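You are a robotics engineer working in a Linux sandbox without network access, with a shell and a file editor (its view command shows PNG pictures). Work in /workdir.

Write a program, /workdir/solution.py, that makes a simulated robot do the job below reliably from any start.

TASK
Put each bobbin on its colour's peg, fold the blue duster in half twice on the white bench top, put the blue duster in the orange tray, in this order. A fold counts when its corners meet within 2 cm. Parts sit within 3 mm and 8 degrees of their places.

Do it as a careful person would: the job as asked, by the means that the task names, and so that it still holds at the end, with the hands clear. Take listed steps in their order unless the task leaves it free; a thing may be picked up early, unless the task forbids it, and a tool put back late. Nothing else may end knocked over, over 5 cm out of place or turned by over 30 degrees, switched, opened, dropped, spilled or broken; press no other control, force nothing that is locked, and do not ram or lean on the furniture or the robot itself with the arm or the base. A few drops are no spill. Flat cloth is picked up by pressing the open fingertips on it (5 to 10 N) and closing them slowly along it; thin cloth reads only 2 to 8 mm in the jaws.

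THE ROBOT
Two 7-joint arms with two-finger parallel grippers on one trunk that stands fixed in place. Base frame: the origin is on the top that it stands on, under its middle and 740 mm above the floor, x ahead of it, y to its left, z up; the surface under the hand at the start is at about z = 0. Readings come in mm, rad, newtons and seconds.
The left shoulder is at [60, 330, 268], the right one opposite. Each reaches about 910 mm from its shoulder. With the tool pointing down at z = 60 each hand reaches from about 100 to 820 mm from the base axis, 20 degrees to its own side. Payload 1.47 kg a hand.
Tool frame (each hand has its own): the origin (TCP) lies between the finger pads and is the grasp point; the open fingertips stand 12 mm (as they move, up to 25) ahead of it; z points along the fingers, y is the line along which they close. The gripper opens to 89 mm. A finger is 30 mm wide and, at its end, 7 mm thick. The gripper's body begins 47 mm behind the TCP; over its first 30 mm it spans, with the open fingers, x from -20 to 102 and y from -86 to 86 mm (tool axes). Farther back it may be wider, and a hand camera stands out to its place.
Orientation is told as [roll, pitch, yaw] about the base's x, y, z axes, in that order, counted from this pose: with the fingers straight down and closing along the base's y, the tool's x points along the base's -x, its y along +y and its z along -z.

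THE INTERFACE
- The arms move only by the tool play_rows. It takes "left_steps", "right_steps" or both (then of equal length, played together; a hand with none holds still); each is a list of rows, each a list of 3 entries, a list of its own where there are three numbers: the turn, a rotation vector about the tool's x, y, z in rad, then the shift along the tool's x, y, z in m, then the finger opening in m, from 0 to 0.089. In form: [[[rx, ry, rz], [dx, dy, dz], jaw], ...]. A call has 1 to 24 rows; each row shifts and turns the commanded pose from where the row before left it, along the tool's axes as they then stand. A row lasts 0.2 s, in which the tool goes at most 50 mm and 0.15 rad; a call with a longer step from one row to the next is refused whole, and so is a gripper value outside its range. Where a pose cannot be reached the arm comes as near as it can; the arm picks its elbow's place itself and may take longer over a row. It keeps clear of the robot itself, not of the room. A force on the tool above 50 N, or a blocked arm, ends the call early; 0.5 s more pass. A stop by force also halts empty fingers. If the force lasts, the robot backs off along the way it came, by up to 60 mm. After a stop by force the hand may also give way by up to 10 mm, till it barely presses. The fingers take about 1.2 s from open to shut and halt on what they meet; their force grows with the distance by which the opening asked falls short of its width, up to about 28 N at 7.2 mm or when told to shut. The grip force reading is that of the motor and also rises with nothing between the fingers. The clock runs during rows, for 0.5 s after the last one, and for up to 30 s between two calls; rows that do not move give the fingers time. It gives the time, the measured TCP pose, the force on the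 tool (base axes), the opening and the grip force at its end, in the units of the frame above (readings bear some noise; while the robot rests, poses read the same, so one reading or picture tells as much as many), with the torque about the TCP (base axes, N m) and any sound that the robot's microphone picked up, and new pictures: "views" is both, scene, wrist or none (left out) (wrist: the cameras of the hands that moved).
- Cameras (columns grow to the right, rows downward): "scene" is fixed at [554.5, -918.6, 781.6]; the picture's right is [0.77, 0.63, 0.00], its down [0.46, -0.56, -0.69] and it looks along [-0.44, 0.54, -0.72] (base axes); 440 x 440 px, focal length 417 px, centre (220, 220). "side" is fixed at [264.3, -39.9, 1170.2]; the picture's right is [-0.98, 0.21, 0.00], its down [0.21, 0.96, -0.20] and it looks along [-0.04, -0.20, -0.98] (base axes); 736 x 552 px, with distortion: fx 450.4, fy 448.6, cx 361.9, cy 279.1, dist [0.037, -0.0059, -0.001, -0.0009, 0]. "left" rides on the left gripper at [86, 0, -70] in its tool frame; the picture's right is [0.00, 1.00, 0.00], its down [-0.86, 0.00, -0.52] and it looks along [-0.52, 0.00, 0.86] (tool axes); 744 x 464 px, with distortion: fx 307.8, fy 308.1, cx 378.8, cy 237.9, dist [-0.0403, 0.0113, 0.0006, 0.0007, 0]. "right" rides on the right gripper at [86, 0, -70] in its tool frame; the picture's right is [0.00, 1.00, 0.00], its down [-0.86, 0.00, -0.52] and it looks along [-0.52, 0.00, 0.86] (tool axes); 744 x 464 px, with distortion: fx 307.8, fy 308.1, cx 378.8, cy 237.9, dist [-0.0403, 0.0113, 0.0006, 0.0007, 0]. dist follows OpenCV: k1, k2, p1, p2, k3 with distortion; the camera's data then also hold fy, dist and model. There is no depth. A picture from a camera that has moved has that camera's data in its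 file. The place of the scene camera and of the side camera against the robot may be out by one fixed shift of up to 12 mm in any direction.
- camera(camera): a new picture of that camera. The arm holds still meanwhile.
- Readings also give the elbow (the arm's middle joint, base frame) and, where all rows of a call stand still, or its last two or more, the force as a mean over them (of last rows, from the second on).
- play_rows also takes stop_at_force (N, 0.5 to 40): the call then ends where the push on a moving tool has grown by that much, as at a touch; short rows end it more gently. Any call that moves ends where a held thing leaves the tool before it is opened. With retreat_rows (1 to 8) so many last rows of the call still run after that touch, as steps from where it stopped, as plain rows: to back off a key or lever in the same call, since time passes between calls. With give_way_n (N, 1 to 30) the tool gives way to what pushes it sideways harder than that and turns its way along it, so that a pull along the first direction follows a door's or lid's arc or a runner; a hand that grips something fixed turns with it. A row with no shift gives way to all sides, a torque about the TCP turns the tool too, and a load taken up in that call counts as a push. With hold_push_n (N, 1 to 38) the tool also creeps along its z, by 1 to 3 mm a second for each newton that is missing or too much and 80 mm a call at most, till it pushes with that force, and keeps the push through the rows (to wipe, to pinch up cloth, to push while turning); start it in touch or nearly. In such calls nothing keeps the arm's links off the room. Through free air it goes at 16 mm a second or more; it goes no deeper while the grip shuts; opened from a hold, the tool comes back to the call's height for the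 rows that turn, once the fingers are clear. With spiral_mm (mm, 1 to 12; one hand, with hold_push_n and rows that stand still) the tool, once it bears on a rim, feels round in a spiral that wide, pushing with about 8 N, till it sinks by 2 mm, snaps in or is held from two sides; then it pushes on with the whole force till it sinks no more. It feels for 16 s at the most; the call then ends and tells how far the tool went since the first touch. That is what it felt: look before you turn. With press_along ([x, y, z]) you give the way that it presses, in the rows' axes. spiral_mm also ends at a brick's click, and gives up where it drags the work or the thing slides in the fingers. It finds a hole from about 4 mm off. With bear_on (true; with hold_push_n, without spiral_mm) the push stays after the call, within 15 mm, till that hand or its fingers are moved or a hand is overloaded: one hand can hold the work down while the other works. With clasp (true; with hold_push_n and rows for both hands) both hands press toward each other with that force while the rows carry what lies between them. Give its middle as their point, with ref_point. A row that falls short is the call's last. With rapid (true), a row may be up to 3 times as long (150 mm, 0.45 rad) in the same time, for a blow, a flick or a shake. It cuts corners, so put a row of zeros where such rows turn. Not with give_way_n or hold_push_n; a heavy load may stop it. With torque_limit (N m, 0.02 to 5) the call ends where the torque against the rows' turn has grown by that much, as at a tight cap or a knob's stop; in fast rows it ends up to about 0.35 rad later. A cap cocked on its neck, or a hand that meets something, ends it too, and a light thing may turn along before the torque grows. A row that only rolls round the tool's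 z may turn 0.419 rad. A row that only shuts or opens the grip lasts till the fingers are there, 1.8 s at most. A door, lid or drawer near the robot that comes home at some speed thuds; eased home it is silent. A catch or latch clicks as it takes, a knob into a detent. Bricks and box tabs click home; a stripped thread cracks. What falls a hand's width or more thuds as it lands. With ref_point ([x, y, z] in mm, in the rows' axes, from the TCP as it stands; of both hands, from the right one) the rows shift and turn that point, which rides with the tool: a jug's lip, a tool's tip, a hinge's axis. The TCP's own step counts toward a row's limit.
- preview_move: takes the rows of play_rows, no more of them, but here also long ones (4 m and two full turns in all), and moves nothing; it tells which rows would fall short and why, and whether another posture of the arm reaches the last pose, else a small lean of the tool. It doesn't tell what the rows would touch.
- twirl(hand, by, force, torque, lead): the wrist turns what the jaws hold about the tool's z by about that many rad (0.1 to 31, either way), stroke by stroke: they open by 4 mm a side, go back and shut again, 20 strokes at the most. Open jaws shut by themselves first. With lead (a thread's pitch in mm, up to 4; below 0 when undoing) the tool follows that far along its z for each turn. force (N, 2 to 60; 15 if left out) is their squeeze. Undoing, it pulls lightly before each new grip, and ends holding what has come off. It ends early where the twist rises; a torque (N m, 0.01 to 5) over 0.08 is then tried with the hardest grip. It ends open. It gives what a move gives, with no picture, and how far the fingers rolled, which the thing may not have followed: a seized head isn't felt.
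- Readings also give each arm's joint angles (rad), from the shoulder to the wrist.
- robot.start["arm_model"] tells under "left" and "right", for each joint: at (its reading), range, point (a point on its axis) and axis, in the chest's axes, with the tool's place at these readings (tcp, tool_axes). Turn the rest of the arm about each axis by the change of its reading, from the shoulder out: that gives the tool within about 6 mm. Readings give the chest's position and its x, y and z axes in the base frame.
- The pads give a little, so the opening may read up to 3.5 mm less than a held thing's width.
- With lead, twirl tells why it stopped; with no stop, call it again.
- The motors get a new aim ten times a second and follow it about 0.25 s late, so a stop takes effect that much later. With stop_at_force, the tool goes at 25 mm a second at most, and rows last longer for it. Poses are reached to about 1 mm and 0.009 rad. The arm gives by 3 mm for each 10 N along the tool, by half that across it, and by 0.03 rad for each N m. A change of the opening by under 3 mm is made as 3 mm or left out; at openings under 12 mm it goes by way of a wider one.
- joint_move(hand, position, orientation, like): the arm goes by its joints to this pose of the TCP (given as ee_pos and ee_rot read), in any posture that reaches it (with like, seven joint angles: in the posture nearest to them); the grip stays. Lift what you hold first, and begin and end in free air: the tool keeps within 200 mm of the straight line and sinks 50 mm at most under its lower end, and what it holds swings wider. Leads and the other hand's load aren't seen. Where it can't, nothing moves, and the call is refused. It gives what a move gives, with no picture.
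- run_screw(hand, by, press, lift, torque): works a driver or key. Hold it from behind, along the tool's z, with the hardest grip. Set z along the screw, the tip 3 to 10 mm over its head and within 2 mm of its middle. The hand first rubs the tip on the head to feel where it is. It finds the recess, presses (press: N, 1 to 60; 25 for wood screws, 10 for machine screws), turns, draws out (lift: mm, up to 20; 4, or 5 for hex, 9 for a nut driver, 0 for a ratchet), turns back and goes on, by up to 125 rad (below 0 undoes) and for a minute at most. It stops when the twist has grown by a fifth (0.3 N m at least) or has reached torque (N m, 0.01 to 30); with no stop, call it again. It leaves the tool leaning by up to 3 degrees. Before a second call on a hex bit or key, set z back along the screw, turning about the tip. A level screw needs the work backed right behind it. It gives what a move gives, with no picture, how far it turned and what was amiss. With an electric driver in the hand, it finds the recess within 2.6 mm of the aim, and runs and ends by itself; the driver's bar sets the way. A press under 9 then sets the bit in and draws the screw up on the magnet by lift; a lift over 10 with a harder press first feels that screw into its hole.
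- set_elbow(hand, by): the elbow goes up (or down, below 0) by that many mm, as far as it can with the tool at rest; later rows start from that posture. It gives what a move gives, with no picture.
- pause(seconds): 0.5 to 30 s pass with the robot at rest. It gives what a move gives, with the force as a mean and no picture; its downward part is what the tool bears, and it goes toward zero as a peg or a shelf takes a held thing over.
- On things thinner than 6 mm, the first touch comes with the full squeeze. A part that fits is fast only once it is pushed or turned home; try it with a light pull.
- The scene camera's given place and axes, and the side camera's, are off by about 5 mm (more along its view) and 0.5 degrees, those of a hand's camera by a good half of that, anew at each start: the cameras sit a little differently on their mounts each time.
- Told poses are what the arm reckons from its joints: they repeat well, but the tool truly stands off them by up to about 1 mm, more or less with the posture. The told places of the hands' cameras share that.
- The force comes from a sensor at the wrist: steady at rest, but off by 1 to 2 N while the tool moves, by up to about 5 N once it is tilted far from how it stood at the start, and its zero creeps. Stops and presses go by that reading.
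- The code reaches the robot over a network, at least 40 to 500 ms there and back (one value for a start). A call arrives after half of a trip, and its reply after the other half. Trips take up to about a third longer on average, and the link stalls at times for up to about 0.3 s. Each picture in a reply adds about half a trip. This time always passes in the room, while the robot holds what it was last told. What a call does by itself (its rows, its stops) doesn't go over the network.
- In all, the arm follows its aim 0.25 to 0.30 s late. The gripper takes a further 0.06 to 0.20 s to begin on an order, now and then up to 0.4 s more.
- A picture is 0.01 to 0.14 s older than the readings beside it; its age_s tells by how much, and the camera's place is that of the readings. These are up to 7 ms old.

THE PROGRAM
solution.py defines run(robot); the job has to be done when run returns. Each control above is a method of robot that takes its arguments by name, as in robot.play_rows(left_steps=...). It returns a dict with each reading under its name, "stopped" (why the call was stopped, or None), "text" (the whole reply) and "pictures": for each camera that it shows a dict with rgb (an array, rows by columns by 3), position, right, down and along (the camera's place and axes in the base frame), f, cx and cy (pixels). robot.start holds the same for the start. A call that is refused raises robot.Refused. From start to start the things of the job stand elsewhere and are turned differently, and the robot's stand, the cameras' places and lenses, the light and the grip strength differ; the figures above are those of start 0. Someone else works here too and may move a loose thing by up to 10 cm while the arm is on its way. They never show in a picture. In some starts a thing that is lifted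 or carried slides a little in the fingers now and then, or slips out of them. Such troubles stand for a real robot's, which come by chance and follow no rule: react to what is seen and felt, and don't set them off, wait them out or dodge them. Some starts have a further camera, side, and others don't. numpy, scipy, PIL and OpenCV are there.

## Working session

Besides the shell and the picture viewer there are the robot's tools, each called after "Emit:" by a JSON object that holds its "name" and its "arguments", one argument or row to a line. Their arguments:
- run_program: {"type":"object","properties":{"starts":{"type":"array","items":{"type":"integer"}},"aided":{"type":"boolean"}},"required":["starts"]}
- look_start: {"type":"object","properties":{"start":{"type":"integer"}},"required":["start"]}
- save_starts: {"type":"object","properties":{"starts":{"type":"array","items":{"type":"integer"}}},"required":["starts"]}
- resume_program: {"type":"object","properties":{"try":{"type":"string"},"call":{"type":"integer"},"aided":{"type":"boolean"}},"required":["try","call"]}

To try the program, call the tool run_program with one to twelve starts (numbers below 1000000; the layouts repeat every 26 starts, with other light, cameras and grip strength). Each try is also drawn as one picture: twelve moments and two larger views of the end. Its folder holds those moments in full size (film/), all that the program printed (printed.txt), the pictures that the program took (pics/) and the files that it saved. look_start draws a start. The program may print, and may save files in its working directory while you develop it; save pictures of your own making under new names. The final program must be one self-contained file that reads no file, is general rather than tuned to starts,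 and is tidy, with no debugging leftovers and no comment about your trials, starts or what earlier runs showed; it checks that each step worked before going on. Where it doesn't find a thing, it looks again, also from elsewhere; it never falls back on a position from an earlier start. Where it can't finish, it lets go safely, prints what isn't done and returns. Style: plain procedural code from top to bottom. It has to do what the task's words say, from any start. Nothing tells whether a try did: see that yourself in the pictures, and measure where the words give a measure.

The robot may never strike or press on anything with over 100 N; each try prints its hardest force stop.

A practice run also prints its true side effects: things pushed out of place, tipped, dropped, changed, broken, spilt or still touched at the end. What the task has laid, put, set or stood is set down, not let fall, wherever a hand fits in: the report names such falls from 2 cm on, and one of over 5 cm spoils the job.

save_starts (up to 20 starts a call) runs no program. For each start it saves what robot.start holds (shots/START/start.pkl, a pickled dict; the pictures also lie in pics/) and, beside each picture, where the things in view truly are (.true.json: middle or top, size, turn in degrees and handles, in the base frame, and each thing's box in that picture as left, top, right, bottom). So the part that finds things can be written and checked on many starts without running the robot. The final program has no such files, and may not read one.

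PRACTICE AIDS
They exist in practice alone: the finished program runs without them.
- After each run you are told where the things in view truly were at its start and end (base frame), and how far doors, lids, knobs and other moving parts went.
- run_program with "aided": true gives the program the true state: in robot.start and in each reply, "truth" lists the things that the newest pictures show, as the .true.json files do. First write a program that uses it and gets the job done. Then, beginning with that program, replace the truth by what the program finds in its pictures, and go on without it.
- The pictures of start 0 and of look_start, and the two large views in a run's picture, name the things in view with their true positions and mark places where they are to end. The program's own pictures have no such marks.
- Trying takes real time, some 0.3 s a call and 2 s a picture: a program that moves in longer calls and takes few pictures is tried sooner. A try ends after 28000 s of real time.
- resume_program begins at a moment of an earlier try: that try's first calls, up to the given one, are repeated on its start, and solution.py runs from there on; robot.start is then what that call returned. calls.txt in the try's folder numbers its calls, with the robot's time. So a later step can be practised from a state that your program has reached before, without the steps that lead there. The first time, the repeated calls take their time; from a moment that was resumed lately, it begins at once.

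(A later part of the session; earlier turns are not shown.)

```bash
cd /workdir && cat src/60_fold.py src/90_main.py dev/y1.py dev/e9.py
```

```text
# ---------------------------------------------------------------- folding

def within(tip, back, aside):
    """A point so far behind a front corner, and so far from it toward the duster's middle."""
    return tip + (-back, aside * np.sign(now["duster y"] - tip[1]))


def ends_seen(tips, reach):
    """The corner that each hand's camera sees near its tip; None if one is missing or blunt."""
    corners = {hand: corner_near(see_duster(look(hand)), tip, reach) for hand, tip in tips.items()}
    trace("ends", now["edge"], {hand: corner and (corner["tip"], corner["score"], corner["why"]) for hand, corner in corners.items()})
    cloth_log("ends")
    return {hand: corner["tip"] for hand, corner in corners.items()} if all(corners.values()) else None


def bring_to_edge(tips, lean=0.0):
    """Presses on front corners and draws them on till they jut out over the edge. Gives where they are then, or None."""
    axes = {hand: pointing(90, side_of(hand) * lean) for hand in tips}

    def pressing(tip, hand, z):
        return at(within(tip, 42, 20), z) - FINGER_REACH * axes[hand][:, 2], axes[hand], 12.0

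    for hand, tip in tips.items():
        go(hand, jaw=12.0)
        if not travel(hand, *pressing(tip, hand, 90)[:2]):
            return None
    for _ in range(3):
        tips = ends_seen(tips, 40)
        if not tips or all(abs(tip[0] - now["edge"] - JUT) < 5 for tip in tips.values()):
            break
        move({hand: [pressing(tip, hand, 22)] for hand, tip in tips.items()}, 20.0)
        move({hand: [pressing(tip, hand, -3)] for hand, tip in tips.items()}, 5.0, stop_at_force=2)
        move({hand: [(None, None, None)] for hand in tips}, least=3, hold_push_n=3)
        tips = {hand: vec(now["edge"] + JUT, tip[1]) for hand, tip in tips.items()}
        move({hand: [pressing(tip, hand, grip_of(hand)[2])] for hand, tip in tips.items()}, 6.0, hold_push_n=3)
        move({hand: [pressing(tip, hand, z) for z in (20, 90)] for hand, tip in tips.items()}, 20.0)
    return tips


def on_lower_finger(point, axes, jaw):
    """The tool's pose and opening that put the end of the lower finger's pad at a point."""
    reach = FINGER_REACH - 13 * (jaw / OPEN) ** 2.6
    return point - reach * axes[:, 2] + jaw / 2 * np.sign(axes[2, 1]) * axes[:, 1], axes, jaw


def scoop(tips, yaws):
    """Takes corners that jut out by their faces: a finger comes up under each, close by the edge. Tells whether all are held."""
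    ways = {}
    for hand, tip in tips.items():
        axes, (x, y) = pointing(yaws[hand], 0, BOW), within(tip, BITE, 17)
        face = max(now["edge"] + 4 + 15 * abs(axes[0, 0]), x)
        ways[hand] = [on_lower_finger(vec(*point), axes, jaw) for *point, jaw in (
            (face + 45, y, 40, 76), (face + 45, y, -32, 76), (face, y, -32, 76), (face, y, 7, 76), (x, y, 7, 76), (x, y, 7, 0))]
        now[hand + " turn"] = vec(yaws[hand], 0, BOW)
        go(hand, jaw=76.0)
        if posture(hand, *ways[hand][1][:2]) is None or not travel(hand, *ways[hand][0][:2], lowest=60):
            return False
    if move({hand: way[1:5] for hand, way in ways.items()}, stop_at_force=6):
        return False
    cloth_log("under")
    move({hand: [on_lower_finger(at(within(tip, BITE, 17), 7), ways[hand][0][1], jaw) for jaw in (50, 25, 0)]
          for hand, tip in tips.items()}, least=4)
    go(next(iter(tips)), least=2)
    cloth_log("scooped")
    return all(holds_cloth(hand) for hand in tips)


def slip_out(hands):
    """Lifts the upper fingers, and draws the lower ones out from under what they hold."""
    for out, up, least in ((0, 0, 5), (36, 0, 5)):
        ways = {}
        for hand in hands:
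            axes, jaw = axes_of(hand), now[hand + " jaw"]
            end = place_of(hand) - on_lower_finger(np.zeros(3), axes, jaw)[0]
            ways[hand] = [on_lower_finger(end + at(-out * unit(axes[:2, 2]), up), axes, 30.0)]
        move(ways, least=least)
    carry({hand: [shifted(hand, z=100)[:4]] for hand in hands})


def carry_hem(stations, half, turns, step, **options):
    """Takes the held hem through stations: how far behind the edge it is, its y, its height and how far the hands bow."""
    return carry({hand: [(now["edge"] - back, y + side_of(hand) * half, z, yaw, pitch, roll + bow) for back, y, z, bow in stations]
                  for hand, (yaw, pitch, roll) in turns.items()}, step, **options)


def fold_over(length, half, y, turns):
    """Draws the hanging duster in over the edge, and lays the held corners on the free ones."""
    hang = length - BITE
    if not carry_hem([(-70, y, hang + 40, 0)], half, turns, 25.0):
        return False
    for _ in range(TUNE["waits"]):
        now["robot"].pause(seconds=2.0)
        cloth_log("hangs")
    if not carry_hem([(-70, y, hang - 130, 0), (120, y, 230, 0), (235, y, 225, 0), (215, y, 165, 0)], half, turns, 20.0):
        return False
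    cloth_log("drawn")
    if not carry_hem([(165, y, 160, 0), (105, y, 115, 0)], half, turns, 14.0):
        return False
    now["duster y"] = y
    tips = ends_seen({hand: vec(now["edge"] - 10, y + side_of(hand) * (half + 17)) for hand in HANDS}, 70)
    if not tips:
        return False
    carry({hand: [(*within(tips[hand], BITE + back, 17), z, yaw, pitch, roll + bow) for back, z, bow in ((35, 60, 30), (8, 22, BOW), (0, 10, BOW))]
           for hand, (yaw, pitch, roll) in turns.items()}, 10.0)
    cloth_log("placed")
    slip_out(HANDS)
    cloth_log("left")
    return True


def front_corners(duster):
    """The tips of the two front corners, for the left and the right hand, if they are sharp and a whole side apart; else None."""
    corners = [corner for corner in duster["corners"] if corner["score"] > 0.3 and corner["tip"][0] > duster["middle"][0]]
    for left, right in itertools.permutations(corners, 2):
        span = left["tip"] - right["tip"]
        if DUSTER - 70 < span[1] and norm(span) < DUSTER + 25:
            return {"left": left["tip"], "right": right["tip"]}
    return None


def fold_first(duster, tips):
    width = side_along(duster, tips["left"] - tips["right"])
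    tips = bring_to_edge(tips)
    if not tips or not scoop(tips, dict.fromkeys(HANDS, 90.0)):
        return False
    if not carry({hand: [shifted(hand, -20, 0, 120)[:4]] for hand in HANDS}, 20.0):
        return False
    return fold_over(2 * DUSTER - width, width / 2 - 19, beside_tray(0), dict.fromkeys(HANDS, (90, 0, 0)))


# ---------------------------------------------------------------- the job

def begin(robot):
    now.clear()
    now.update({"robot": robot, "reading": robot.start, "front": 500.0, "seated": [], "failed": [], "missed": [],
                "pairs in a row": 0, "tray": vec(300, 200, 0)})
    read_arm_model(robot.start)
    for hand in HANDS:
        now[hand + " jaw"], now[hand + " turn"], now[hand + " camera"] = min(gap_of(hand), OPEN), np.zeros(3), np.zeros(6)


def let_go_safely():
    for hand in HANDS:
        if holds_bobbin(hand):
            go(hand, at(place_of(hand), 22), step=4.0, stop_at_force=4)
            release_bobbin(hand, 70.0)
    if "holder" in now:
        put_down()


def run(robot):
    begin(robot)
    try:
        put_bobbins(survey())
        keep('bobbins')
        fold_duster()
        print("Done: the bobbins are on their pegs, and the duster lies in the tray, folded twice.")
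    except (GiveUp, robot.Refused) as reason:
        trace("GAVE UP", reason)
        undone = [f"the {colour} bobbin on its peg" for colour in COLOURS if colour not in now["seated"]]
        print(f"Stopped, as {reason}. Not done:", ", ".join(undone + ["the duster folded twice and in the tray"]))
        let_go_safely()
@guard
def run(robot):
    begin(robot); restore(); adopt(); TUNE["waits"] = 3
    duster = find_duster(); tips = front_corners(duster); trace("tips", tips)
    trace("fold", fold_first(duster, tips))
    duster = find_duster(); keep("half")
    q = quadrangle_of(duster); trace("quad", q.round().tolist())
    bring_to_edge({"left": q[0], "right": q[1]})
def guard(f):
    def run(robot):
        try:
            f(robot)
        except Exception:
            import traceback
            trace("CRASH", traceback.format_exc())
    return run
def adopt():
    for hand in HANDS:
        now[hand + " jaw"] = 0.0 if gap_of(hand) < 12 else min(gap_of(hand), OPEN)
        yaw = heading(-across(axes_of(hand)[:2, 1])); outward = heading(place_of(hand)[:2] - foot(hand)) + 180
        now[hand + " turn"] = vec(outward + wrap(yaw - outward), 0, 0)
def spread_true():
    c = np.array(_TRUTH['blue duster']['own_corners'], float)
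    return round(max(norm((a - b)[:2]) for a in c for b in c)), round(max(norm(a - b) for a in c for b in c))
```

```bash
cd /workdir && cat src/40_cloth_see.py src/50_cloth.py
```

```text
# ---------------------------------------------------------------- duster and tray in pictures

def disc(diameter):
    return cv2.getStructuringElement(cv2.MORPH_ELLIPSE, (int(diameter) | 1,) * 2)


def see_duster(view, level=3.0, cell=1.5):
    """The duster's outline (counter-clockwise, a point every 1.5 mm), stripes and corners; None if it is not seen."""
    xy = grid((20, -950), (now["front"] + 120, 750), cell)
    colours, seen = sample(view, xy, level)
    red, green, blue = np.moveaxis(np.log(np.maximum(balanced(view, colours), 0.02)), -1, 0)
    tint, chill = (cv2.GaussianBlur(blue - other, (0, 0), 0.7) for other in (red, green))
    eye, free = view["place"], seen.copy()
    for height in (PLATE_TOP, PLATE_TOP + BOBBIN_HEIGHT):
        scale = (eye[2] - level) / (eye[2] - height)
        free &= np.linalg.norm(xy - eye[:2] - scale * (peg_of("blue") - eye[:2]), axis=2) > DISC_RADIUS * scale + 2
    dark = cv2.morphologyEx((free & (tint > 0.26) & (chill > 0.12)).astype(np.uint8), cv2.MORPH_OPEN, disc(2))
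    distance = cell * cv2.distanceTransform(1 - dark, cv2.DIST_L2, 3)
    bench = seen & (distance > 15) & (distance < 45) & (green > -0.6) & (np.abs(tint) < 0.15)
    if not bench.any():
        return None
    pale = free & (distance < 13) & (tint > np.median(tint[bench]) + 0.1) & (chill > np.median(chill[bench]) + 0.055)
    mask = cv2.morphologyEx(cv2.morphologyEx(dark | pale, cv2.MORPH_OPEN, disc(2)), cv2.MORPH_CLOSE, disc(8 / cell))
    contour = max(cv2.findContours(mask, cv2.RETR_EXTERNAL, cv2.CHAIN_APPROX_NONE)[0], key=cv2.contourArea, default=None)
    if contour is None or cv2.contourArea(contour) * cell ** 2 < 1500:
        return None
    cells = contour[::1 if cv2.contourArea(contour[..., ::-1].copy(), True) > 0 else -1, 0, ::-1]
    points = ndimage.gaussian_filter1d(xy[tuple(cells.T)], 0.8, axis=0, mode="wrap")
    lengths = np.concatenate([[0], np.cumsum(np.linalg.norm(np.diff(points, axis=0), axis=1))])
    stations = np.arange(0, lengths[-1], 1.5)
    outline = np.column_stack([np.interp(stations, lengths, c) for c in points.T])
    hidden = cv2.dilate((~seen).astype(np.uint8), disc(10 / cell))[tuple(cells.T)]
    slopes = (cv2.Sobel(tint, cv2.CV_32F, 0, 1) + 1j * cv2.Sobel(tint, cv2.CV_32F, 1, 0)) ** 2
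    inner = cv2.erode(mask, disc(8 / cell)) > 0
    duster = {"outline": outline, "hidden": np.interp(stations, lengths, hidden) > 0,
              "inner": xy[inner], "slopes": slopes[inner], "area": cv2.contourArea(outline.astype(np.float32))}
    duster["middle"] = duster["inner"].mean(axis=0) if inner.any() else outline.mean(axis=0)
    duster["corners"] = sorted(find_corners(duster), key=lambda corner: -corner["score"])
    return duster


def edge_from(points):
    """Fits the edge along points that lead away from a corner: a point on it, its direction and its visible length."""
    near = points[3:19]
    middle = near.mean(axis=0)
    direction = np.linalg.svd(near - middle)[2][0]
    direction *= np.sign(direction @ (near[-1] - near[0]))
    chords = points[8:] - points[:-8]
    astray = (chords @ direction < 0.8 * np.linalg.norm(chords, axis=1)) & (np.arange(len(chords)) > 2)
    return middle, direction, 1.5 * (np.argmax(astray) + 5 if astray.any() else len(points))


def find_corners(duster):
    """The outline's points; a point scores near 1 if it is sharp, square and in line with the stripes, as a true corner is."""
    outline = duster["outline"]
    before, after = outline - np.roll(outline, 10, axis=0), np.roll(outline, -10, axis=0) - outline
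    bends = wrap(np.degrees(np.arctan2(after[:, 1], after[:, 0]) - np.arctan2(before[:, 1], before[:, 0])))
    for i in np.flatnonzero((bends > 40) & (bends == ndimage.maximum_filter1d(bends, 21, mode="wrap"))):
        if duster["hidden"].take(np.arange(i - 14, i + 15), mode="wrap").any():
            continue
        middles, edges, lengths = zip(*(edge_from(outline.take(i + way * np.arange(80), axis=0, mode="wrap")) for way in (1, -1)))
        opening = wrap(heading(edges[1]) - heading(edges[0]))
        tip = outline[i]
        if 30 < opening < 150:
            tip = middles[0] + edges[0] * np.linalg.solve(np.column_stack([edges[0], -edges[1]]), middles[1] - middles[0])[0]
        blunt = norm(tip - outline[i])
        slopes = duster["slopes"][np.linalg.norm(duster["inner"] - outline[i], axis=1) < 42]
        stripes = np.degrees(np.angle(slopes.sum())) / 2
        askew = np.mean([abs(wrap(4 * (heading(edge) - stripes))) / 4 for edge in edges])
        score = np.exp(-((opening - 90) / 25) ** 2 - (askew / 16) ** 2 - (max(blunt - 2.5, 0) / 2.5) ** 2)
        yield {"tip": tip if blunt < 6 else outline[i], "edges": edges, "lengths": lengths, "score": float(score),
               "inward": unit(unit(after[i]) - unit(before[i])) if score < 0.2 else unit(edges[0] + edges[1]),
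               "index": i, "why": (opening, askew, blunt)}


def hem_between(duster, first, second):
    """How much of the shorter way round the outline between two corners is a straight hem, from 0 to 1."""
    count = len(duster["outline"])
    steps = (second["index"] - first["index"] + count // 2) % count - count // 2
    points = duster["outline"].take(first["index"] + np.arange(0, steps, 12 * np.sign(steps)), axis=0, mode="wrap")
    in_line = []
    for a, b in zip(points, points[2:]):
        slopes = duster["slopes"][np.linalg.norm(duster["inner"] - (a + b) / 2, axis=1) < 28]
        in_line.append(abs(wrap(4 * heading(b - a) - 2 * np.degrees(np.angle(slopes.sum())))) < 60)
    return np.mean(in_line) * (1.5 * abs(steps) < 1.2 * norm(first["tip"] - second["tip"]))


def side_along(duster, direction):
    """The length of the duster's side that runs in a direction, told by the stripes."""
    crosses = abs(wrap(2 * heading(direction) - np.degrees(np.angle(duster["slopes"].sum())))) < 90
    return ACROSS_STRIPES if crosses else ALONG_STRIPES


def hem_middle(duster, corner, way):
    """The point half a side round the outline from a corner, and the way inward from there; None if that is no flat hem."""
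    marks = duster["outline"].take(corner["index"] + way * np.arange(0, 150, 12), axis=0, mode="wrap")
    marks[0] = corner["tip"]
    lengths = np.concatenate([[0], np.cumsum(np.linalg.norm(np.diff(marks, axis=0), axis=1))])
    half = side_along(duster, marks[8] - marks[0]) / 2
    before, middle, beyond = (vec(*(np.interp(half + offset, lengths, c) for c in marks.T)) for offset in (-45, 0, 20))
    straight = norm(middle - marks[0]) / half
    hem = hem_between(duster, corner, {"index": corner["index"] + way * 140, "tip": marks[-1]})
    trace("hem", corner["tip"], corner["score"], middle, half, straight, hem, heading(beyond - before))
    along = unit(beyond - before)
    return (middle, way * across(along)) if straight > 0.975 and hem > 0.7 else None


def hem_middles(duster):
    """Where to pinch the left and the right hem for the first fold; None unless they lie flat from the front corners on."""
    corners = [corner for corner in duster["corners"] if corner["score"] > 0.3 and corner["tip"][0] > duster["middle"][0]]
    for left, right in itertools.permutations(corners, 2):
        span = left["tip"] - right["tip"]
        if duster["area"] > 0.55 * DUSTER ** 2 and DUSTER - 70 < span[1] and norm(span) < DUSTER + 25:
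            pinches = [hem_middle(duster, left, 1), hem_middle(duster, right, -1)]
            if all(pinches):
                return pinches
    return None


def quadrangle_of(duster):
    """The four corners of a squarish outline: front left, front right, back right, back left."""
    facing = wrap(4 * cv2.minAreaRect(duster["outline"].astype(np.float32))[2]) / 4
    return np.array([duster["outline"][(duster["outline"] @ toward(facing + turn)).argmax()] for turn in (45, -45, -135, 135)])


def see_front(view):
    """The x of the bench's very edge."""
    xy = grid((now["front"] - 25, view["place"][1] - 300), (now["front"] + 30, view["place"][1] + 300), 1.0)
    colours, seen = sample(view, xy, 0)
    shades = balanced(view, colours)
    drop = -np.diff(shades[:, seen.all(axis=0) & is_bare(shades[:8]).all(axis=0)].sum(axis=(1, 2)))
    weights = np.maximum(drop - drop.max() / 2, 1e-6)
    return float(weights @ (xy[1:, 0, 0] - 0.5) / weights.sum())


def see_tray(view):
    """The tray's middle and turn, if all of it is in the picture; else None."""
    xy = grid((-50, -600), (now["front"] + 50, 800), 3.0)
    colours, seen = sample(view, xy, TRAY_RIM)
    mask = cv2.morphologyEx((colour_fit(balanced(view, colours), "copper") * seen > 0.4).astype(np.uint8), cv2.MORPH_OPEN, disc(2))
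    contour = max(cv2.findContours(mask, cv2.RETR_EXTERNAL, cv2.CHAIN_APPROX_NONE)[0], key=cv2.contourArea, default=None)
    if contour is None:
        return None
    middle, size, turn = cv2.minAreaRect(xy[contour[:, 0, 1], contour[:, 0, 0]].astype(np.float32))
    trace("tray", middle, size, turn)
    return vec(*middle, wrap(4 * turn) / 4) if np.all(np.abs(np.array(size) - 2 * TRAY_HALF) < 25) else None


# ---------------------------------------------------------------- handling cloth

def view_from_above(hand, y):
    """A view of the bench's front part, left and right of y; None if the hand cannot get there."""
    rise(hand, 110)
    y = np.clip(y, foot(hand)[1] - 480, foot(hand)[1] + 480)
    for back, height, pitch in ((70, 350, -2), (50, 350, 0), (110, 290, 8)):
        if travel(hand, vec(now["front"] - back, y, height), pointing(180, pitch)):
            return look(hand)
    return None


def find_tray():
    for hand, y in (("left", now["tray"][1]), ("left", 400), ("left", 0), ("right", 100)):
        park(other_hand(hand))
        view = view_from_above(hand, y)
        tray = view and see_tray(view)
        if tray is not None:
            now["tray"] = tray
            return
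    raise GiveUp("the tray is not in sight")


def find_duster(hand="right"):
    """Looks at all of the duster from above."""
    park(other_hand(hand))
    go(hand, jaw=OPEN)
    best = None
    for y in (None, None, -500, -150, 200, None):
        view = view_from_above(hand, now["duster y"] if y is None else y)
        duster = view and see_duster(view)
        if duster and (best is None or duster["area"] > 0.9 * best["area"]):
            best, now["duster y"], now["edge"] = duster, duster["middle"][1], see_front(view)
            if duster["area"] > 12000 and duster["hidden"].mean() < 0.03 and abs(now["duster y"] - place_of(hand)[1]) < 170:
                break
    if best is None:
        raise GiveUp("the duster is not in sight")
    cloth_log("survey", best)
    return best


def holds_cloth(hand):
    return now[hand + " jaw"] == 0 and gap_of(hand) > 0.5


def grip_of(hand):
    """Where the fingertips are, and the hand's yaw, pitch and roll."""
    return vec(*(place_of(hand) + FINGER_REACH * axes_of(hand)[:, 2]), *now[hand + " turn"])


def carry_pose(hand, grip):
    """The tool pose for a grip (x, y, z, yaw, pitch, roll), tilted as far as the arm needs."""
    radial = grip[:2] - foot(hand)
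    wanted = pointing(heading(radial) + 180 + np.clip(grip[3] - heading(radial) - 180, -165, 165), *grip[4:])
    tilts = (0, -10, 10, -20, 20, -30, 30, -40, 40, 50, 60, 70)
    for margin, tilt in (*itertools.product((-5,) if abs(grip[5]) > 30 else (28, 10, -100), tilts), (0, 0)):
        axes = spin(at(-across(unit(radial)), 0), np.radians(tilt)) @ wanted
        place = grip[:3] - FINGER_REACH * axes[:, 2]
        joints = posture(hand, place, axes, margin=margin)
        if joints is not None and (margin < 28 or unfolded(joints)):
            break
    return place, axes, None


def carry(paths, step=30.0, **options):
    """Takes one hand or both through their grips; upright where these give a yaw only. Tells whether the cloth is still held."""
    paths = {hand: np.array([grip_of(hand)] + [(*grip, 0, 0)[:6] for grip in path]) for hand, path in paths.items()}
    lengths = np.max([np.linalg.norm(np.diff(path[:, :3], axis=0), axis=1) for path in paths.values()], axis=0)
    stopped = move({hand: [carry_pose(hand, grip) for a, b, length in zip(path, path[1:], lengths)
                           for grip in np.linspace(a, b, int(length / 90) + 2)[1:]] for hand, path in paths.items()}, step, **options)
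    for hand, path in paths.items():
        now[hand + " turn"] = path[-1, 3:]
    return all(holds_cloth(hand) for hand in paths) and (not stopped or "stop_at_force" in options)


def shifted(hand, x=0.0, y=0.0, z=0.0):
    return grip_of(hand) + (x, y, z, 0, 0, 0)


def let_go(hands, opening=PINCH_JAW):
    move({hand: [(None, None, opening)] for hand in hands}, least=8)
    move({hand: [(place_of(hand) + 30 * UP, None, None)] for hand in hands}, 12.0)
    carry({hand: [shifted(hand, z=70)[:4]] for hand in hands})


def off_holder(x, y):
    """The nearest place, to the left or ahead, at which the fingers can come down beside the holder."""
    places = (vec(x, y) + distance * way for distance in itertools.count(0, 5) for way in (vec(0, 1), vec(0.5, 0.5), vec(0.4, 0)))
    return next(xy for xy in places if not on_holder(xy, 48) and norm(xy - foot("right")) > 125)


def put_down():
    """Lowers whatever cloth is still held to the bench, and opens both hands."""
    holding = [hand for hand in HANDS if holds_cloth(hand)]
    for hand in HANDS:
        if hand not in holding:
            go(hand, jaw=OPEN)
            park(hand)
    if holding:
        grips = {hand: grip_of(hand) for hand in holding}
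        middle = np.mean([grip[1] for grip in grips.values()])
        shift = np.clip(middle, now["tray"][1] - 520, now["tray"][1] - 300) - middle
        if max(grip[2] for grip in grips.values()) > 45:
            carry({hand: [(*off_holder(now["front"] - 170, y + shift), level, yaw) for level in (max(z / 2, 25), 25)]
                   for hand, (_, y, z, yaw, *_) in grips.items()})
        let_go(holding)


def finger_space(xy, inward, jaw, margin=4):
    """Whether open fingers round a point stay on the bench, off the holder and off the tray's rim."""
    fingers = xy + np.array([s * inward + t * across(inward) for s in np.linspace(-1, 1, 4) * (jaw / 2 + 8) for t in (-15, 0, 15)])
    beyond = np.abs((fingers - now["tray"][:2]) @ plane_turn(now["tray"][2])) - (TRAY_HALF - 15)
    off_tray = np.linalg.norm(np.maximum(beyond, 0), axis=1).min() > 15 + margin or beyond.max() < 0
    return xy[0] < now["front"] - 8 - margin and not on_holder(fingers, 2 + margin).any() and off_tray


def over(xy, z, axes):
    """The tool's place at a height, with the lowest part of its fingertips above a point."""
    return at(xy - FINGER_REACH * axes[:2, 2] + 11 * np.clip(axes[2, 0] / 0.15, -1, 1) * axes[:2, 0], z)


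def pinch_plans(hand, xy, inward, jaw):
    """The ways (yaw, pitch, hover posture) in which a hand can pinch at a point, closing along a direction; upright ones first."""
    outward = heading(xy - foot(hand)) + 180
    turns = sorted((wrap(heading(inward) + side - outward) for side in (90, -90)), key=abs)
    for pitch, turn in itertools.product((0, -9, 9, -18, 18), turns):
        if abs(turn) < 155 and finger_space(xy, inward, jaw):
            axes = pointing(outward + turn, pitch)
            joints = hover_posture(hand, over(xy, 20, axes), axes)
            if joints is not None:
                yield outward + turn, pitch, joints


def close_look(hand, xy, plan):
    """Hovers over a point with the fingers ready, and gives the duster as seen from there; or None."""
    rise(hand, 110)
    go(hand, jaw=PINCH_JAW)
    now[hand + " turn"], axes = vec(plan[0], 0, 0), pointing(*plan[:2])
    return see_duster(look(hand)) if travel(hand, over(xy, HOVER, axes), axes, plan[2], HOVER - 10) else None


def pinch(hand, xy, inward, pitch, jaw, lift=20.0):
    """Presses the open fingertips on the cloth, closes them along it and lifts a little. Tells whether it is held."""
    now[hand + " turn"][0] += wrap(2 * (heading(inward) + 90 - grip_of(hand)[3])) / 2
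    axes = pointing(grip_of(hand)[3], pitch)
    go(hand, over(xy, 80, axes), axes, jaw)
    go(hand, over(xy, 58, axes), axes, stop_at_force=5)
    go(hand, over(xy, 10, axes), axes, step=5.0, stop_at_force=3)
    trace("touched", hand, place_of(hand), inward, pitch)
    press = {"hold_push_n": TUNE["push"], "press_along": (axes.T @ -UP).tolist()}
    go(hand, least=2, **press)
    go(hand, jaw=0.0, least=10, **press)
    go(hand, place_of(hand) + lift * UP, step=9.0)
    cloth_log("pinched " + hand)
    if not holds_cloth(hand):
        let_go([hand])
    return holds_cloth(hand)


def corner_near(duster, xy, reach):
    corners = [corner for corner in (duster["corners"] if duster else []) if norm(corner["tip"] - xy) < reach]
    return max(corners, key=lambda corner: corner["score"] - norm(corner["tip"] - xy) / 60, default=None)


def pinch_point(corner):
    """Where to pinch a corner along its middle line, so that the outer finger comes down just beyond its tip."""
    return corner["tip"] + (PINCH_JAW / 2 - 8) * corner["inward"]


def corner_plan(hand, corner):
    return next(pinch_plans(hand, pinch_point(corner), corner["inward"], PINCH_JAW), None)


def pinch_corner(hand, corner, plan, lift=20.0):
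    """Looks closely at a corner and pinches it. Tells whether it is held."""
    duster = close_look(hand, pinch_point(corner), plan)
    seen = corner_near(duster, corner["tip"], 45 if corner["score"] > 0.3 else 25)
    trace("corner", hand, corner["tip"], corner["score"], seen and (seen["tip"], seen["score"], seen["lengths"], seen["why"]))
    if seen is None and duster:
        nearest = min(duster["outline"], key=lambda point: norm(point - corner["tip"]))
        seen = {**corner, "tip": nearest} if norm(nearest - corner["tip"]) < 25 else None
    if seen is None or not finger_space(pinch_point(seen), seen["inward"], PINCH_JAW, -2):
        return False
    return pinch(hand, pinch_point(seen), seen["inward"], plan[1], PINCH_JAW, lift)


def pinch_best(hand, corners, merit):
    """Pinches the best corner within reach, passing over places where that has failed. Tells whether it is held."""
    def worth(corner):
        return merit(corner) - 0.5 * sum(norm(corner["tip"] - tip) < 30 for tip in now["missed"])

    for corner in sorted(corners, key=worth, reverse=True):
        plan = corner_plan(hand, corner)
        if plan:
            now["missed"] = [] if pinch_corner(hand, corner, plan) else now["missed"] + [corner["tip"]]
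            return holds_cloth(hand)
    return False


# ---------------------------------------------------------------- spreading

def pointedness(duster, corner):
    """How far a corner stands out of the duster, from 0 to 1."""
    return 1 - np.sum(np.linalg.norm(duster["inner"] - corner["tip"], axis=1) < 50) * 1.5 ** 2 / (np.pi * 50 ** 2 / 2)


def draw_out():
    """Hangs the duster from the right hand and lays it down drawn out, so that a corner trails. Tells whether it is still held."""
    first = min(now["tray"][1] - TRAY_HALF - 40, 150)
    lanes = (now["front"] - back for back in range(150, 80, -5))
    x = next((x for x in lanes if not on_holder(grid((x, first - 560), (x + 1, first), 20.0), 50).any()), now["front"] - 80)
    top, y = np.sqrt(2) * DUSTER - 5, grip_of("right")[1]
    if not carry({"right": [(x, y, 330, 180), (x, (y + first) / 2, top, 180), (x, first, top, 180)]}, 40.0):
        return False
    now["reading"] = now["robot"].pause(seconds=1.0)
    cloth_log("hanging")
    path = ((15, top - 35), (190, top - 150), (520, 60), (570, 25), (535, 22))
    return carry({"right": [(x, first - ahead, z, 180) for ahead, z in path]})


def take_trailing_corner(hand, y, way):
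    """With the free hand, pinches the corner that lies farthest along a way. Tells whether both hands then hold."""
    for _ in range(3):
        view = view_from_above(hand, y)
        duster = view and see_duster(view)
        if duster:
            cloth_log("trailing", duster)
            end = (duster["outline"] @ way).max()
            corners = [corner for corner in duster["corners"]
                       if corner["tip"] @ way > end - 90 and norm(corner["tip"] - grip_of(other_hand(hand))[:2]) > 170]
            if pinch_best(hand, corners, lambda corner: corner["score"] + corner["tip"] @ way / 80):
                break
    return all(holds_cloth(hand) for hand in HANDS)


def beside_tray(half):
    """The y of the middle of a place beside the tray and clear of the holder, for hands so far to each side of it."""
    for gap in (55, 44, 34, 24, 15, 8):
        y = now["tray"][1] - TRAY_HALF - gap - max(half + 16, ALONG_STRIPES / 2)
        if not on_holder(grid((now["front"] - 250, y - ALONG_STRIPES / 2), (now["front"], y), 10.0)).any():
            break
    return y


def spreading_place():
    """The y at which to spread the duster, so that its right hem is not too near the right arm's foot for a pinch."""
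    for y in beside_tray(0) - np.arange(0, 170, 8):
        if on_holder(grid((now["front"] - 250, y - ALONG_STRIPES / 2 - 20), (now["front"], y), 10.0)).any():
            break
        if norm(vec(now["front"] - 202, y - 176) - foot("right")) > 243:
            return y
    return beside_tray(0)


def abreast(y, back, z, half, yaws):
    """Grips for both hands, to each side of a y, so far back from the bench's front edge."""
    places = {hand: (now["front"] - back, y + side_of(hand) * half) for hand in HANDS}
    return {hand: vec(*(off_holder(*xy) if z < 105 else xy), z, yaws[hand]) for hand, xy in places.items()}


def carry_both(stations, step=30.0, **options):
    return carry({hand: [station[hand] for station in stations] for hand in HANDS}, step, **options)


def hang_taut(longest):
    """Lifts the duster between the hands and draws it taut. Gives half their distance and their yaws; None if it is lost."""
    span = (grip_of("left") - grip_of("right"))[:2]
    yaws = {hand: grip_of(hand)[3] + 90 - heading(span) for hand in HANDS}
    lifted = {hand: shifted(hand, z=100) for hand in HANDS}
    half = min(norm(span), longest) / 2 - 5
    if not carry_both([lifted, abreast(beside_tray(half), 60, DUSTER, half, yaws)], 35.0):
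        return None
    middle = (grip_of("left") + grip_of("right")) / 2
    apart = {hand: vec(middle[0], middle[1] + side_of(hand) * longest / 2, *grip_of(hand)[2:]) for hand in HANDS}
    if not carry_both([apart], 2.5, stop_at_force=4):
        return None
    half = (grip_of("left") - grip_of("right"))[1] / 2 - 5 * bool(now["reading"]["stopped"])
    trace("stretched", half, now["reading"]["stopped"] is not None, now["reading"]["left_contact_force"], now["reading"]["right_contact_force"])
    cloth_log("taut")
    return half, yaws


def lay_slantwise(half, yaws):
    """Lays down a duster that hangs from opposite corners, with the other two toward the front."""
    depth = min(DUSTER ** 2 / (2 * half + 55), DUSTER - 45)
    path = ((10, depth + 30, 0), (25, depth + 10, 0), (90, depth - 35, 0), (235, max(depth - 200, 80), 0), (245, 70, 0), (235, 22, 10))
    return carry_both([abreast(beside_tray(half), back, z, half - slack, yaws) for back, z, slack in path], 22.0)


def spread_out(half, yaws):
    """Draws the hanging duster over the bench's front edge, which smooths it, until its front part lies flat."""
    y = now["duster y"] = spreading_place()
    if carry_both([abreast(y, -35, DUSTER, half, yaws)], 20.0):
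        now["reading"] = now["robot"].pause(seconds=1.5)
        carry_both([abreast(y, back, z, half, yaws) for back, z in TUNE["spread"]], 20.0)
        cloth_log("spread")


def take_from_heap(duster):
    """Gets two neighbouring corners into the hands: what trails when the duster is laid down is a corner."""
    if not pinch_best("right", duster["corners"], lambda corner: pointedness(duster, corner) - 0.3 * corner["score"]):
        return False
    if not draw_out() or not take_trailing_corner("left", grip_of("right")[1] + 400, vec(0, 1)):
        return False
    hung = hang_taut(np.sqrt(2) * DUSTER - 55)
    if not hung or not lay_slantwise(*hung):
        return False
    let_go(["right"])
    return take_trailing_corner("right", grip_of("left")[1] - 250, vec(1, 0))


def choose_pair(duster):
    """Two corners, or a corner and a point on its hem, for the left and the right hand, each with its pinch plan."""
    ranked = []
    for left, right in itertools.permutations(duster["corners"], 2):
        span = left["tip"] - right["tip"]
        sure, other = sorted((left["score"], right["score"]), reverse=True)
        if 220 < norm(span) < DUSTER + 20 and span[1] > 0.4 * norm(span):
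            hem, whole = hem_between(duster, left, right), norm(span) > DUSTER - 35
            ahead = (left["tip"][0] + right["tip"][0]) / 2 - duster["middle"][0]
            if other > 0.5 or (hem > 0.65 and (sure > 0.5 or whole)):
                ranked.append((sure + other + hem + whole + norm(span) / 500 + np.clip(ahead / 200, -0.5, 0.5), left, right))
    for merit, left, right in sorted(ranked, key=lambda entry: -entry[0]):
        plans = [corner_plan("left", left), corner_plan("right", right)]
        trace("pair", merit, [(c["tip"], c["score"]) for c in (left, right)], [plan and plan[0] for plan in plans])
        if all(plans) and gap_between(arm_balls("left", plans[0][2]), arm_balls("right", plans[1][2])) > 25:
            return {"left": (left, plans[0]), "right": (right, plans[1])}
    return None


def take_pair(pair):
    """Pinches a corner with each hand; the first gives slack for the second to gather. Tells whether both are held."""
    park("right")
    if not pinch_corner("left", *pair["left"]):
        return False
    slack = 15 * unit(pair["right"][0]["tip"] - grip_of("left")[:2])
    return carry({"left": [shifted("left", *slack)]}, 10.0) and pinch_corner("right", *pair["right"]) and holds_cloth("left")


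def spread(duster):
    """Takes the duster by two neighbouring corners and lays it out."""
    pair = choose_pair(duster) if duster["area"] > 0.3 * DUSTER ** 2 and now["pairs in a row"] < 3 else None
    now["pairs in a row"] = now["pairs in a row"] + 1 if pair else 0
    hung = (take_pair(pair) if pair else take_from_heap(duster)) and hang_taut(DUSTER - 30)
    if hung:
        spread_out(*hung)
```

```bash
cd /workdir && cat dev/prelude.py build.py dev/l2.py dev/pv.py; ls runs/036_start6 runs/036_start6/pics | head -80; grep -v "^\[.*?sweep" runs/036_start6/log.txt | cut -c1-260 | tail -50
```

```text
import time as _time, pickle as _pickle
np.set_printoptions(precision=1, suppress=True, linewidth=200)
_T0 = _time.time()
def _fmt(a):
    if isinstance(a, (float, np.floating)): return f"{a:.2f}"
    if isinstance(a, (tuple, list)): return "(" + ", ".join(_fmt(b) for b in a) + ")"
    if isinstance(a, dict): return "{" + ", ".join(f"{k}: {_fmt(b)}" for k, b in a.items()) + "}"
    return str(a)
def trace(*a):
    if a[0][0] == '?' and not a[1]: return
    with open('log.txt', 'a') as f:
        print(f"[{now['reading']['clock']:.0f}|{_time.time()-_T0:.0f}|c{_N[0]}]", *[_fmt(b) for b in a], file=f)
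_N = [0]
_PIC = [0]
_CLOCK = [0]
_STATES = []
_TRUTH = {}
class Spy:
    def __init__(self, robot): self.r = robot; self.start = robot.start; self.Refused = robot.Refused; self.note(robot.start)
    def note(self, r):
        for t in (r.get('truth') or []): _TRUTH[t['name']] = t
    def __getattr__(self, name):
        f = getattr(self.r, name)
        def g(*a, **k):
            r = f(*a, **k); _N[0] += 1; self.note(r)
            if r.get('stopped') and 'as much as was asked' not in str(r['stopped']):
                trace("STOPPED", name, r['stopped'][:110], *[r.get(h + x) for h in HANDS for x in ('_ee_pos', '_contact_force', '_joint angles')])
            if name == 'camera':
                _PIC[0] += 1
                with open('cams.txt', 'a') as c: print(_PIC[0], _N[0], k['camera'], gap_of('left'), gap_of('right'), file=c)
            if 'clock' in r: _CLOCK[0] = r['clock']
            return r
        return g
def truth_log(tag, colour):
    t = _TRUTH.get(colour + ' wire bobbin')
    if t: trace("   truth", tag, t['centre'], t.get('tilt'), "peg", peg_of(colour), "H", _TRUTH['bobbin holder']['centre'], _TRUTH['bobbin holder']['yaw'])
_begin = begin
def begin(robot): _begin(Spy(robot))
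def cloth_truth():
    now["robot"].camera(camera="side")
    return _TRUTH.get('blue duster')
def cloth_log(tag, duster=None, scene=False):
    if duster: trace("   seen", 'pic', _PIC[0], 'area %.2f' % (duster['area'] / DUSTER ** 2), [(c['tip'].round().astype(int).tolist(), round(c['score'], 2)) for c in duster['corners'][:4]])
    if 'truth' not in now["robot"].start: return
    if not duster: now["robot"].camera(camera="scene")
    d = _TRUTH.get('blue duster')
    trace("   cloth", tag, np.array(d['own_corners']).round().astype(int).tolist(), d['lies_open'], 'top', int(d['top_z']),
          *[f"{h[0]}={(place_of(h) + 25 * axes_of(h)[:, 2]).round().astype(int).tolist()}/{gap_of(h)}" for h in HANDS if now[h + ' jaw'] < 70])
def keep(tag):
    with open(f'state_{tag}_{_N[0]}.pkl', 'wb') as f:
        _pickle.dump({'_clock': _CLOCK[0], '_tag': tag, **{k: v for k, v in now.items() if k not in ('robot', 'reading', 'survey')}}, f)
    trace("KEPT", tag, _CLOCK[0])
def restore():
    import base64, zlib
    clock = now['reading']['clock']
    if clock < 1: return None
    states = [_pickle.loads(zlib.decompress(base64.b64decode(s))) for s in _STATES]
    state = min(states, key=lambda s: abs(s['_clock'] - clock))
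    trace("RESTORED", state['_tag'], state['_clock'], clock)
    now.update({k: v for k, v in state.items() if k[0] != '_'})
    return state['_tag']
import sys, glob, re
src = ''.join(open(f).read() for f in sorted(glob.glob('/workdir/src/*.py')))
if sys.argv[1:] == ['final']:
    import ast
    drop = set()
    for node in ast.walk(ast.parse(src)):
        if isinstance(node, ast.Expr) and isinstance(node.value, ast.Call) and getattr(node.value.func, 'id', '') in ('trace', 'truth_log', 'keep', 'cloth_log'):
            drop |= set(range(node.lineno, node.end_lineno + 1))
    src = ''.join(l for i, l in enumerate(src.splitlines(True), 1) if i not in drop)
else:
    src += open('/workdir/dev/prelude.py').read() + ''.join('\n' + open(f).read() for f in sys.argv[1:] if f.endswith('.py'))
    import pickle, zlib, base64, os
    for f in sys.argv[1:]:
        if f.endswith('.pkl'):
            s = pickle.load(open(f, 'rb')); s.pop('room', None)
            calls = [l.split() for l in open(os.path.dirname(f) + '/calls.txt') if l[0].isdigit()]
            if '_clock' not in s:
                tag = os.path.basename(f)[6:-4]
                line = [l for l in open(os.path.dirname(f) + '/log.txt') if 'KEPT ' + tag in l][0]
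                t = float(line[1:].split('|')[0])
                s['_tag'], s['_clock'] = tag, max(float(c[1]) for c in calls if float(c[1]) < t + 0.8)
            print(f, 'call', [(c[0], c[1], c[3]) for c in calls if abs(float(c[1]) - s['_clock']) < 0.25])
            src += '_STATES.append(%r)\n' % base64.b64encode(zlib.compress(pickle.dumps(s))).decode()
compile(src, 'solution.py', 'exec')
open('/workdir/solution.py', 'w').write(src)
print(len(src.splitlines()), 'lines')
import sys,re,numpy as np
for s in sys.argv[1:]:
    for l in open(f'/workdir/runs/{s}/log.txt'):
        if re.search('touched|refused|tray \\(|KEPT|RESTORED|drift| seen ',l): continue
        l=re.sub(r'^\[(\d+)\|\d+\|c(\d+)\]\s+',r'c\2 ',l.rstrip()).replace(', ',',').replace('cloth ','').replace('.00','')
        print(re.sub(r'\s+',' ',l)[:165])
"""pv.py RUN call[:zoomx,zoomy,size] ... raw picture taken at or before that call of the try"""
import sys,glob,cv2,numpy as np
run='/workdir/runs/'+sys.argv[1]
L=[l.split() for l in open(run+'/cams.txt')]
fs=sorted(glob.glob(run+'/pics/*.png'),key=lambda f:int(f.split('/')[-1].split('_')[0]))[-len(L):]
ims=[]
for a in sys.argv[2:]:
    c,*z=a.split(':'); k=max(i for i,l in enumerate(L) if int(l[1])<=int(c)); im=cv2.imread(fs[k])
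    if z:
        x,y,w=map(int,z[0].split(',')); h=int(w*0.625); im=cv2.getRectSubPix(im,(w,h),(x,y))
    im=cv2.resize(im,(int(im.shape[1]*400/im.shape[0]),400),interpolation=cv2.INTER_CUBIC)
    im=np.clip(255*(im/255.)**0.8*1.1,0,255).astype(np.uint8); cv2.putText(im,c,(4,16),0,0.6,(0,0,255),1); ims.append(im)
W=max(i.shape[1] for i in ims); ims=[np.pad(i,((0,0),(0,W-i.shape[1]),(0,0))) for i in ims]
n=3 if len(ims) in (3,5,6) or len(ims)>6 else min(2,len(ims)); ims+=[ims[0]*0]*(-len(ims)%n)
cv2.imwrite('/workdir/v/a.png',np.vstack([np.hstack(ims[i:i+n]) for i in range(0,len(ims),n)]))
runs/036_start6:
calls.txt
cams.txt
film
film.png
log.txt
pics
printed.txt
solution.py
state_half_49.pkl

runs/036_start6/pics:
281_right.json
281_right.png
285_right.json
285_right.png
287_right.json
287_right.png
289_right.json
289_right.png
291_right.json
291_right.png
293_right.json
293_right.png
296_right.json
296_right.png
303_left.json
303_left.png
304_right.json
304_right.png
305_scene.json
305_scene.png
311_left.json
311_left.png
312_right.json
312_right.png
313_scene.json
313_scene.png
319_left.json
319_left.png
320_right.json
320_right.png
321_scene.json
321_scene.png
331_right.json
331_right.png
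338_left.json
338_left.png
339_right.json
339_right.png
340_scene.json
340_scene.png
346_left.json
346_left.png
347_right.json
347_right.png
348_scene.json
348_scene.png
354_left.json
354_left.png
355_right.json
355_right.png
356_scene.json
356_scene.png
[397|927|c0] RESTORED folds0_0 396.60 396.70
[415|953|c15]    seen pic 6 area 0.80 (((465, -68), 1.00), ((462, -456), 0.96))
[415|953|c15]    cloth survey ((468, -65, 1), (461, -456, 1), (226, -446, 3), (224, -66, 3)) 0.78 top 19 l=[379, 446, 375]/59.6
[415|953|c15] tips {left: [465.5 -68. ], right: [ 461.8 -455.8]}
[426|966|c22] ends 510.02 {left: ([470. -65.], 1.00, (90.00, 0.52, 1.52)), right: ([ 460.2 -456.5], 0.98, (92.16, 1.92, 2.10))}
[426|967|c23]    cloth ends ((468, -65, 1), (461, -456, 1), (226, -446, 3), (224, -66, 3)) 0.78 top 19 l=[424, -88, 90]/12.3 r=[420, -436, 90]/12.1
[438|997|c30] ends 510.02 {left: ([525.9 -67.4], 0.48, (106.02, 8.01, 3.21)), right: ([ 528.5 -456.9], 0.94, (85.25, 2.38, 1.70))}
[438|997|c31]    cloth ends ((528, -64, -9), (530, -454, -10), (297, -450, 3), (286, -70, 3)) 0.78 top 19 l=[492, -84, 89]/12.3 r=[492, -437, 89]/12.1
[447|1020|c38] ends 510.02 {left: ([527.1 -67.4], 0.56, (100.50, 5.25, 3.88)), right: ([ 527.4 -458.9], 0.73, (79.02, 5.49, 1.53))}
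[447|1020|c39]    cloth ends ((530, -65, -16), (531, -454, -17), (301, -449, 3), (292, -70, 3)) 0.76 top 19 l=[492, -87, 89]/12.3 r=[492, -437, 89]/12.1
[458|1043|c45] fold False
[464|1051|c49]    seen pic 16 area 0.76 (((514, -66), 0.64), ((225, -59), 0.64), ((231, -465), 0.58), ((520, -453), 0.41))
[464|1051|c49]    cloth survey ((519, -63, -31), (522, -453, -30), (307, -449, 3), (297, -70, 3)) 0.72 top 19
[464|1051|c49] KEPT half 464.10
[464|1051|c49] quad ((511.00, -67.00), (518.00, -449.00), (233.00, -462.00), (227.00, -60.00))
[475|1067|c56] ends 510.11 {left: ([515.8 -63.5], 0.90, (85.68, 2.16, 3.11)), right: ([ 517.  -454.1], 0.83, (81.46, 4.27, 2.36))}
[475|1068|c57]    cloth ends ((519, -63, -31), (522, -453, -30), (307, -449, 3), (297, -70, 3)) 0.72 top 19 l=[469, -86, 90]/12.3 r=[476, -429, 90]/11.7
[485|1093|c64] ends 510.11 {left: ([512.9 -61.6], 0.94, (92.22, 3.68, 2.57)), right: ([ 515.3 -454.8], 0.95, (86.61, 2.67, 1.71))}
[485|1094|c65]    cloth ends ((511, -63, -48), (519, -454, -46), (322, -448, 3), (314, -68, 3)) 0.69 top 19 l=[491, -83, 89]/12.3 r=[492, -434, 89]/11.7
[494|1121|c72] ends 510.11 {left: ([517.  -62.9], 0.82, (98.68, 4.34, 2.44)), right: ([ 514.6 -455.3], 0.79, (80.41, 4.80, 2.11))}
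[494|1122|c73]    cloth ends ((508, -64, -64), (519, -452, -65), (340, -447, 3), (334, -67, 3)) 0.65 top 19 l=[492, -82, 90]/12.3 r=[492, -434, 89]/11.7
```

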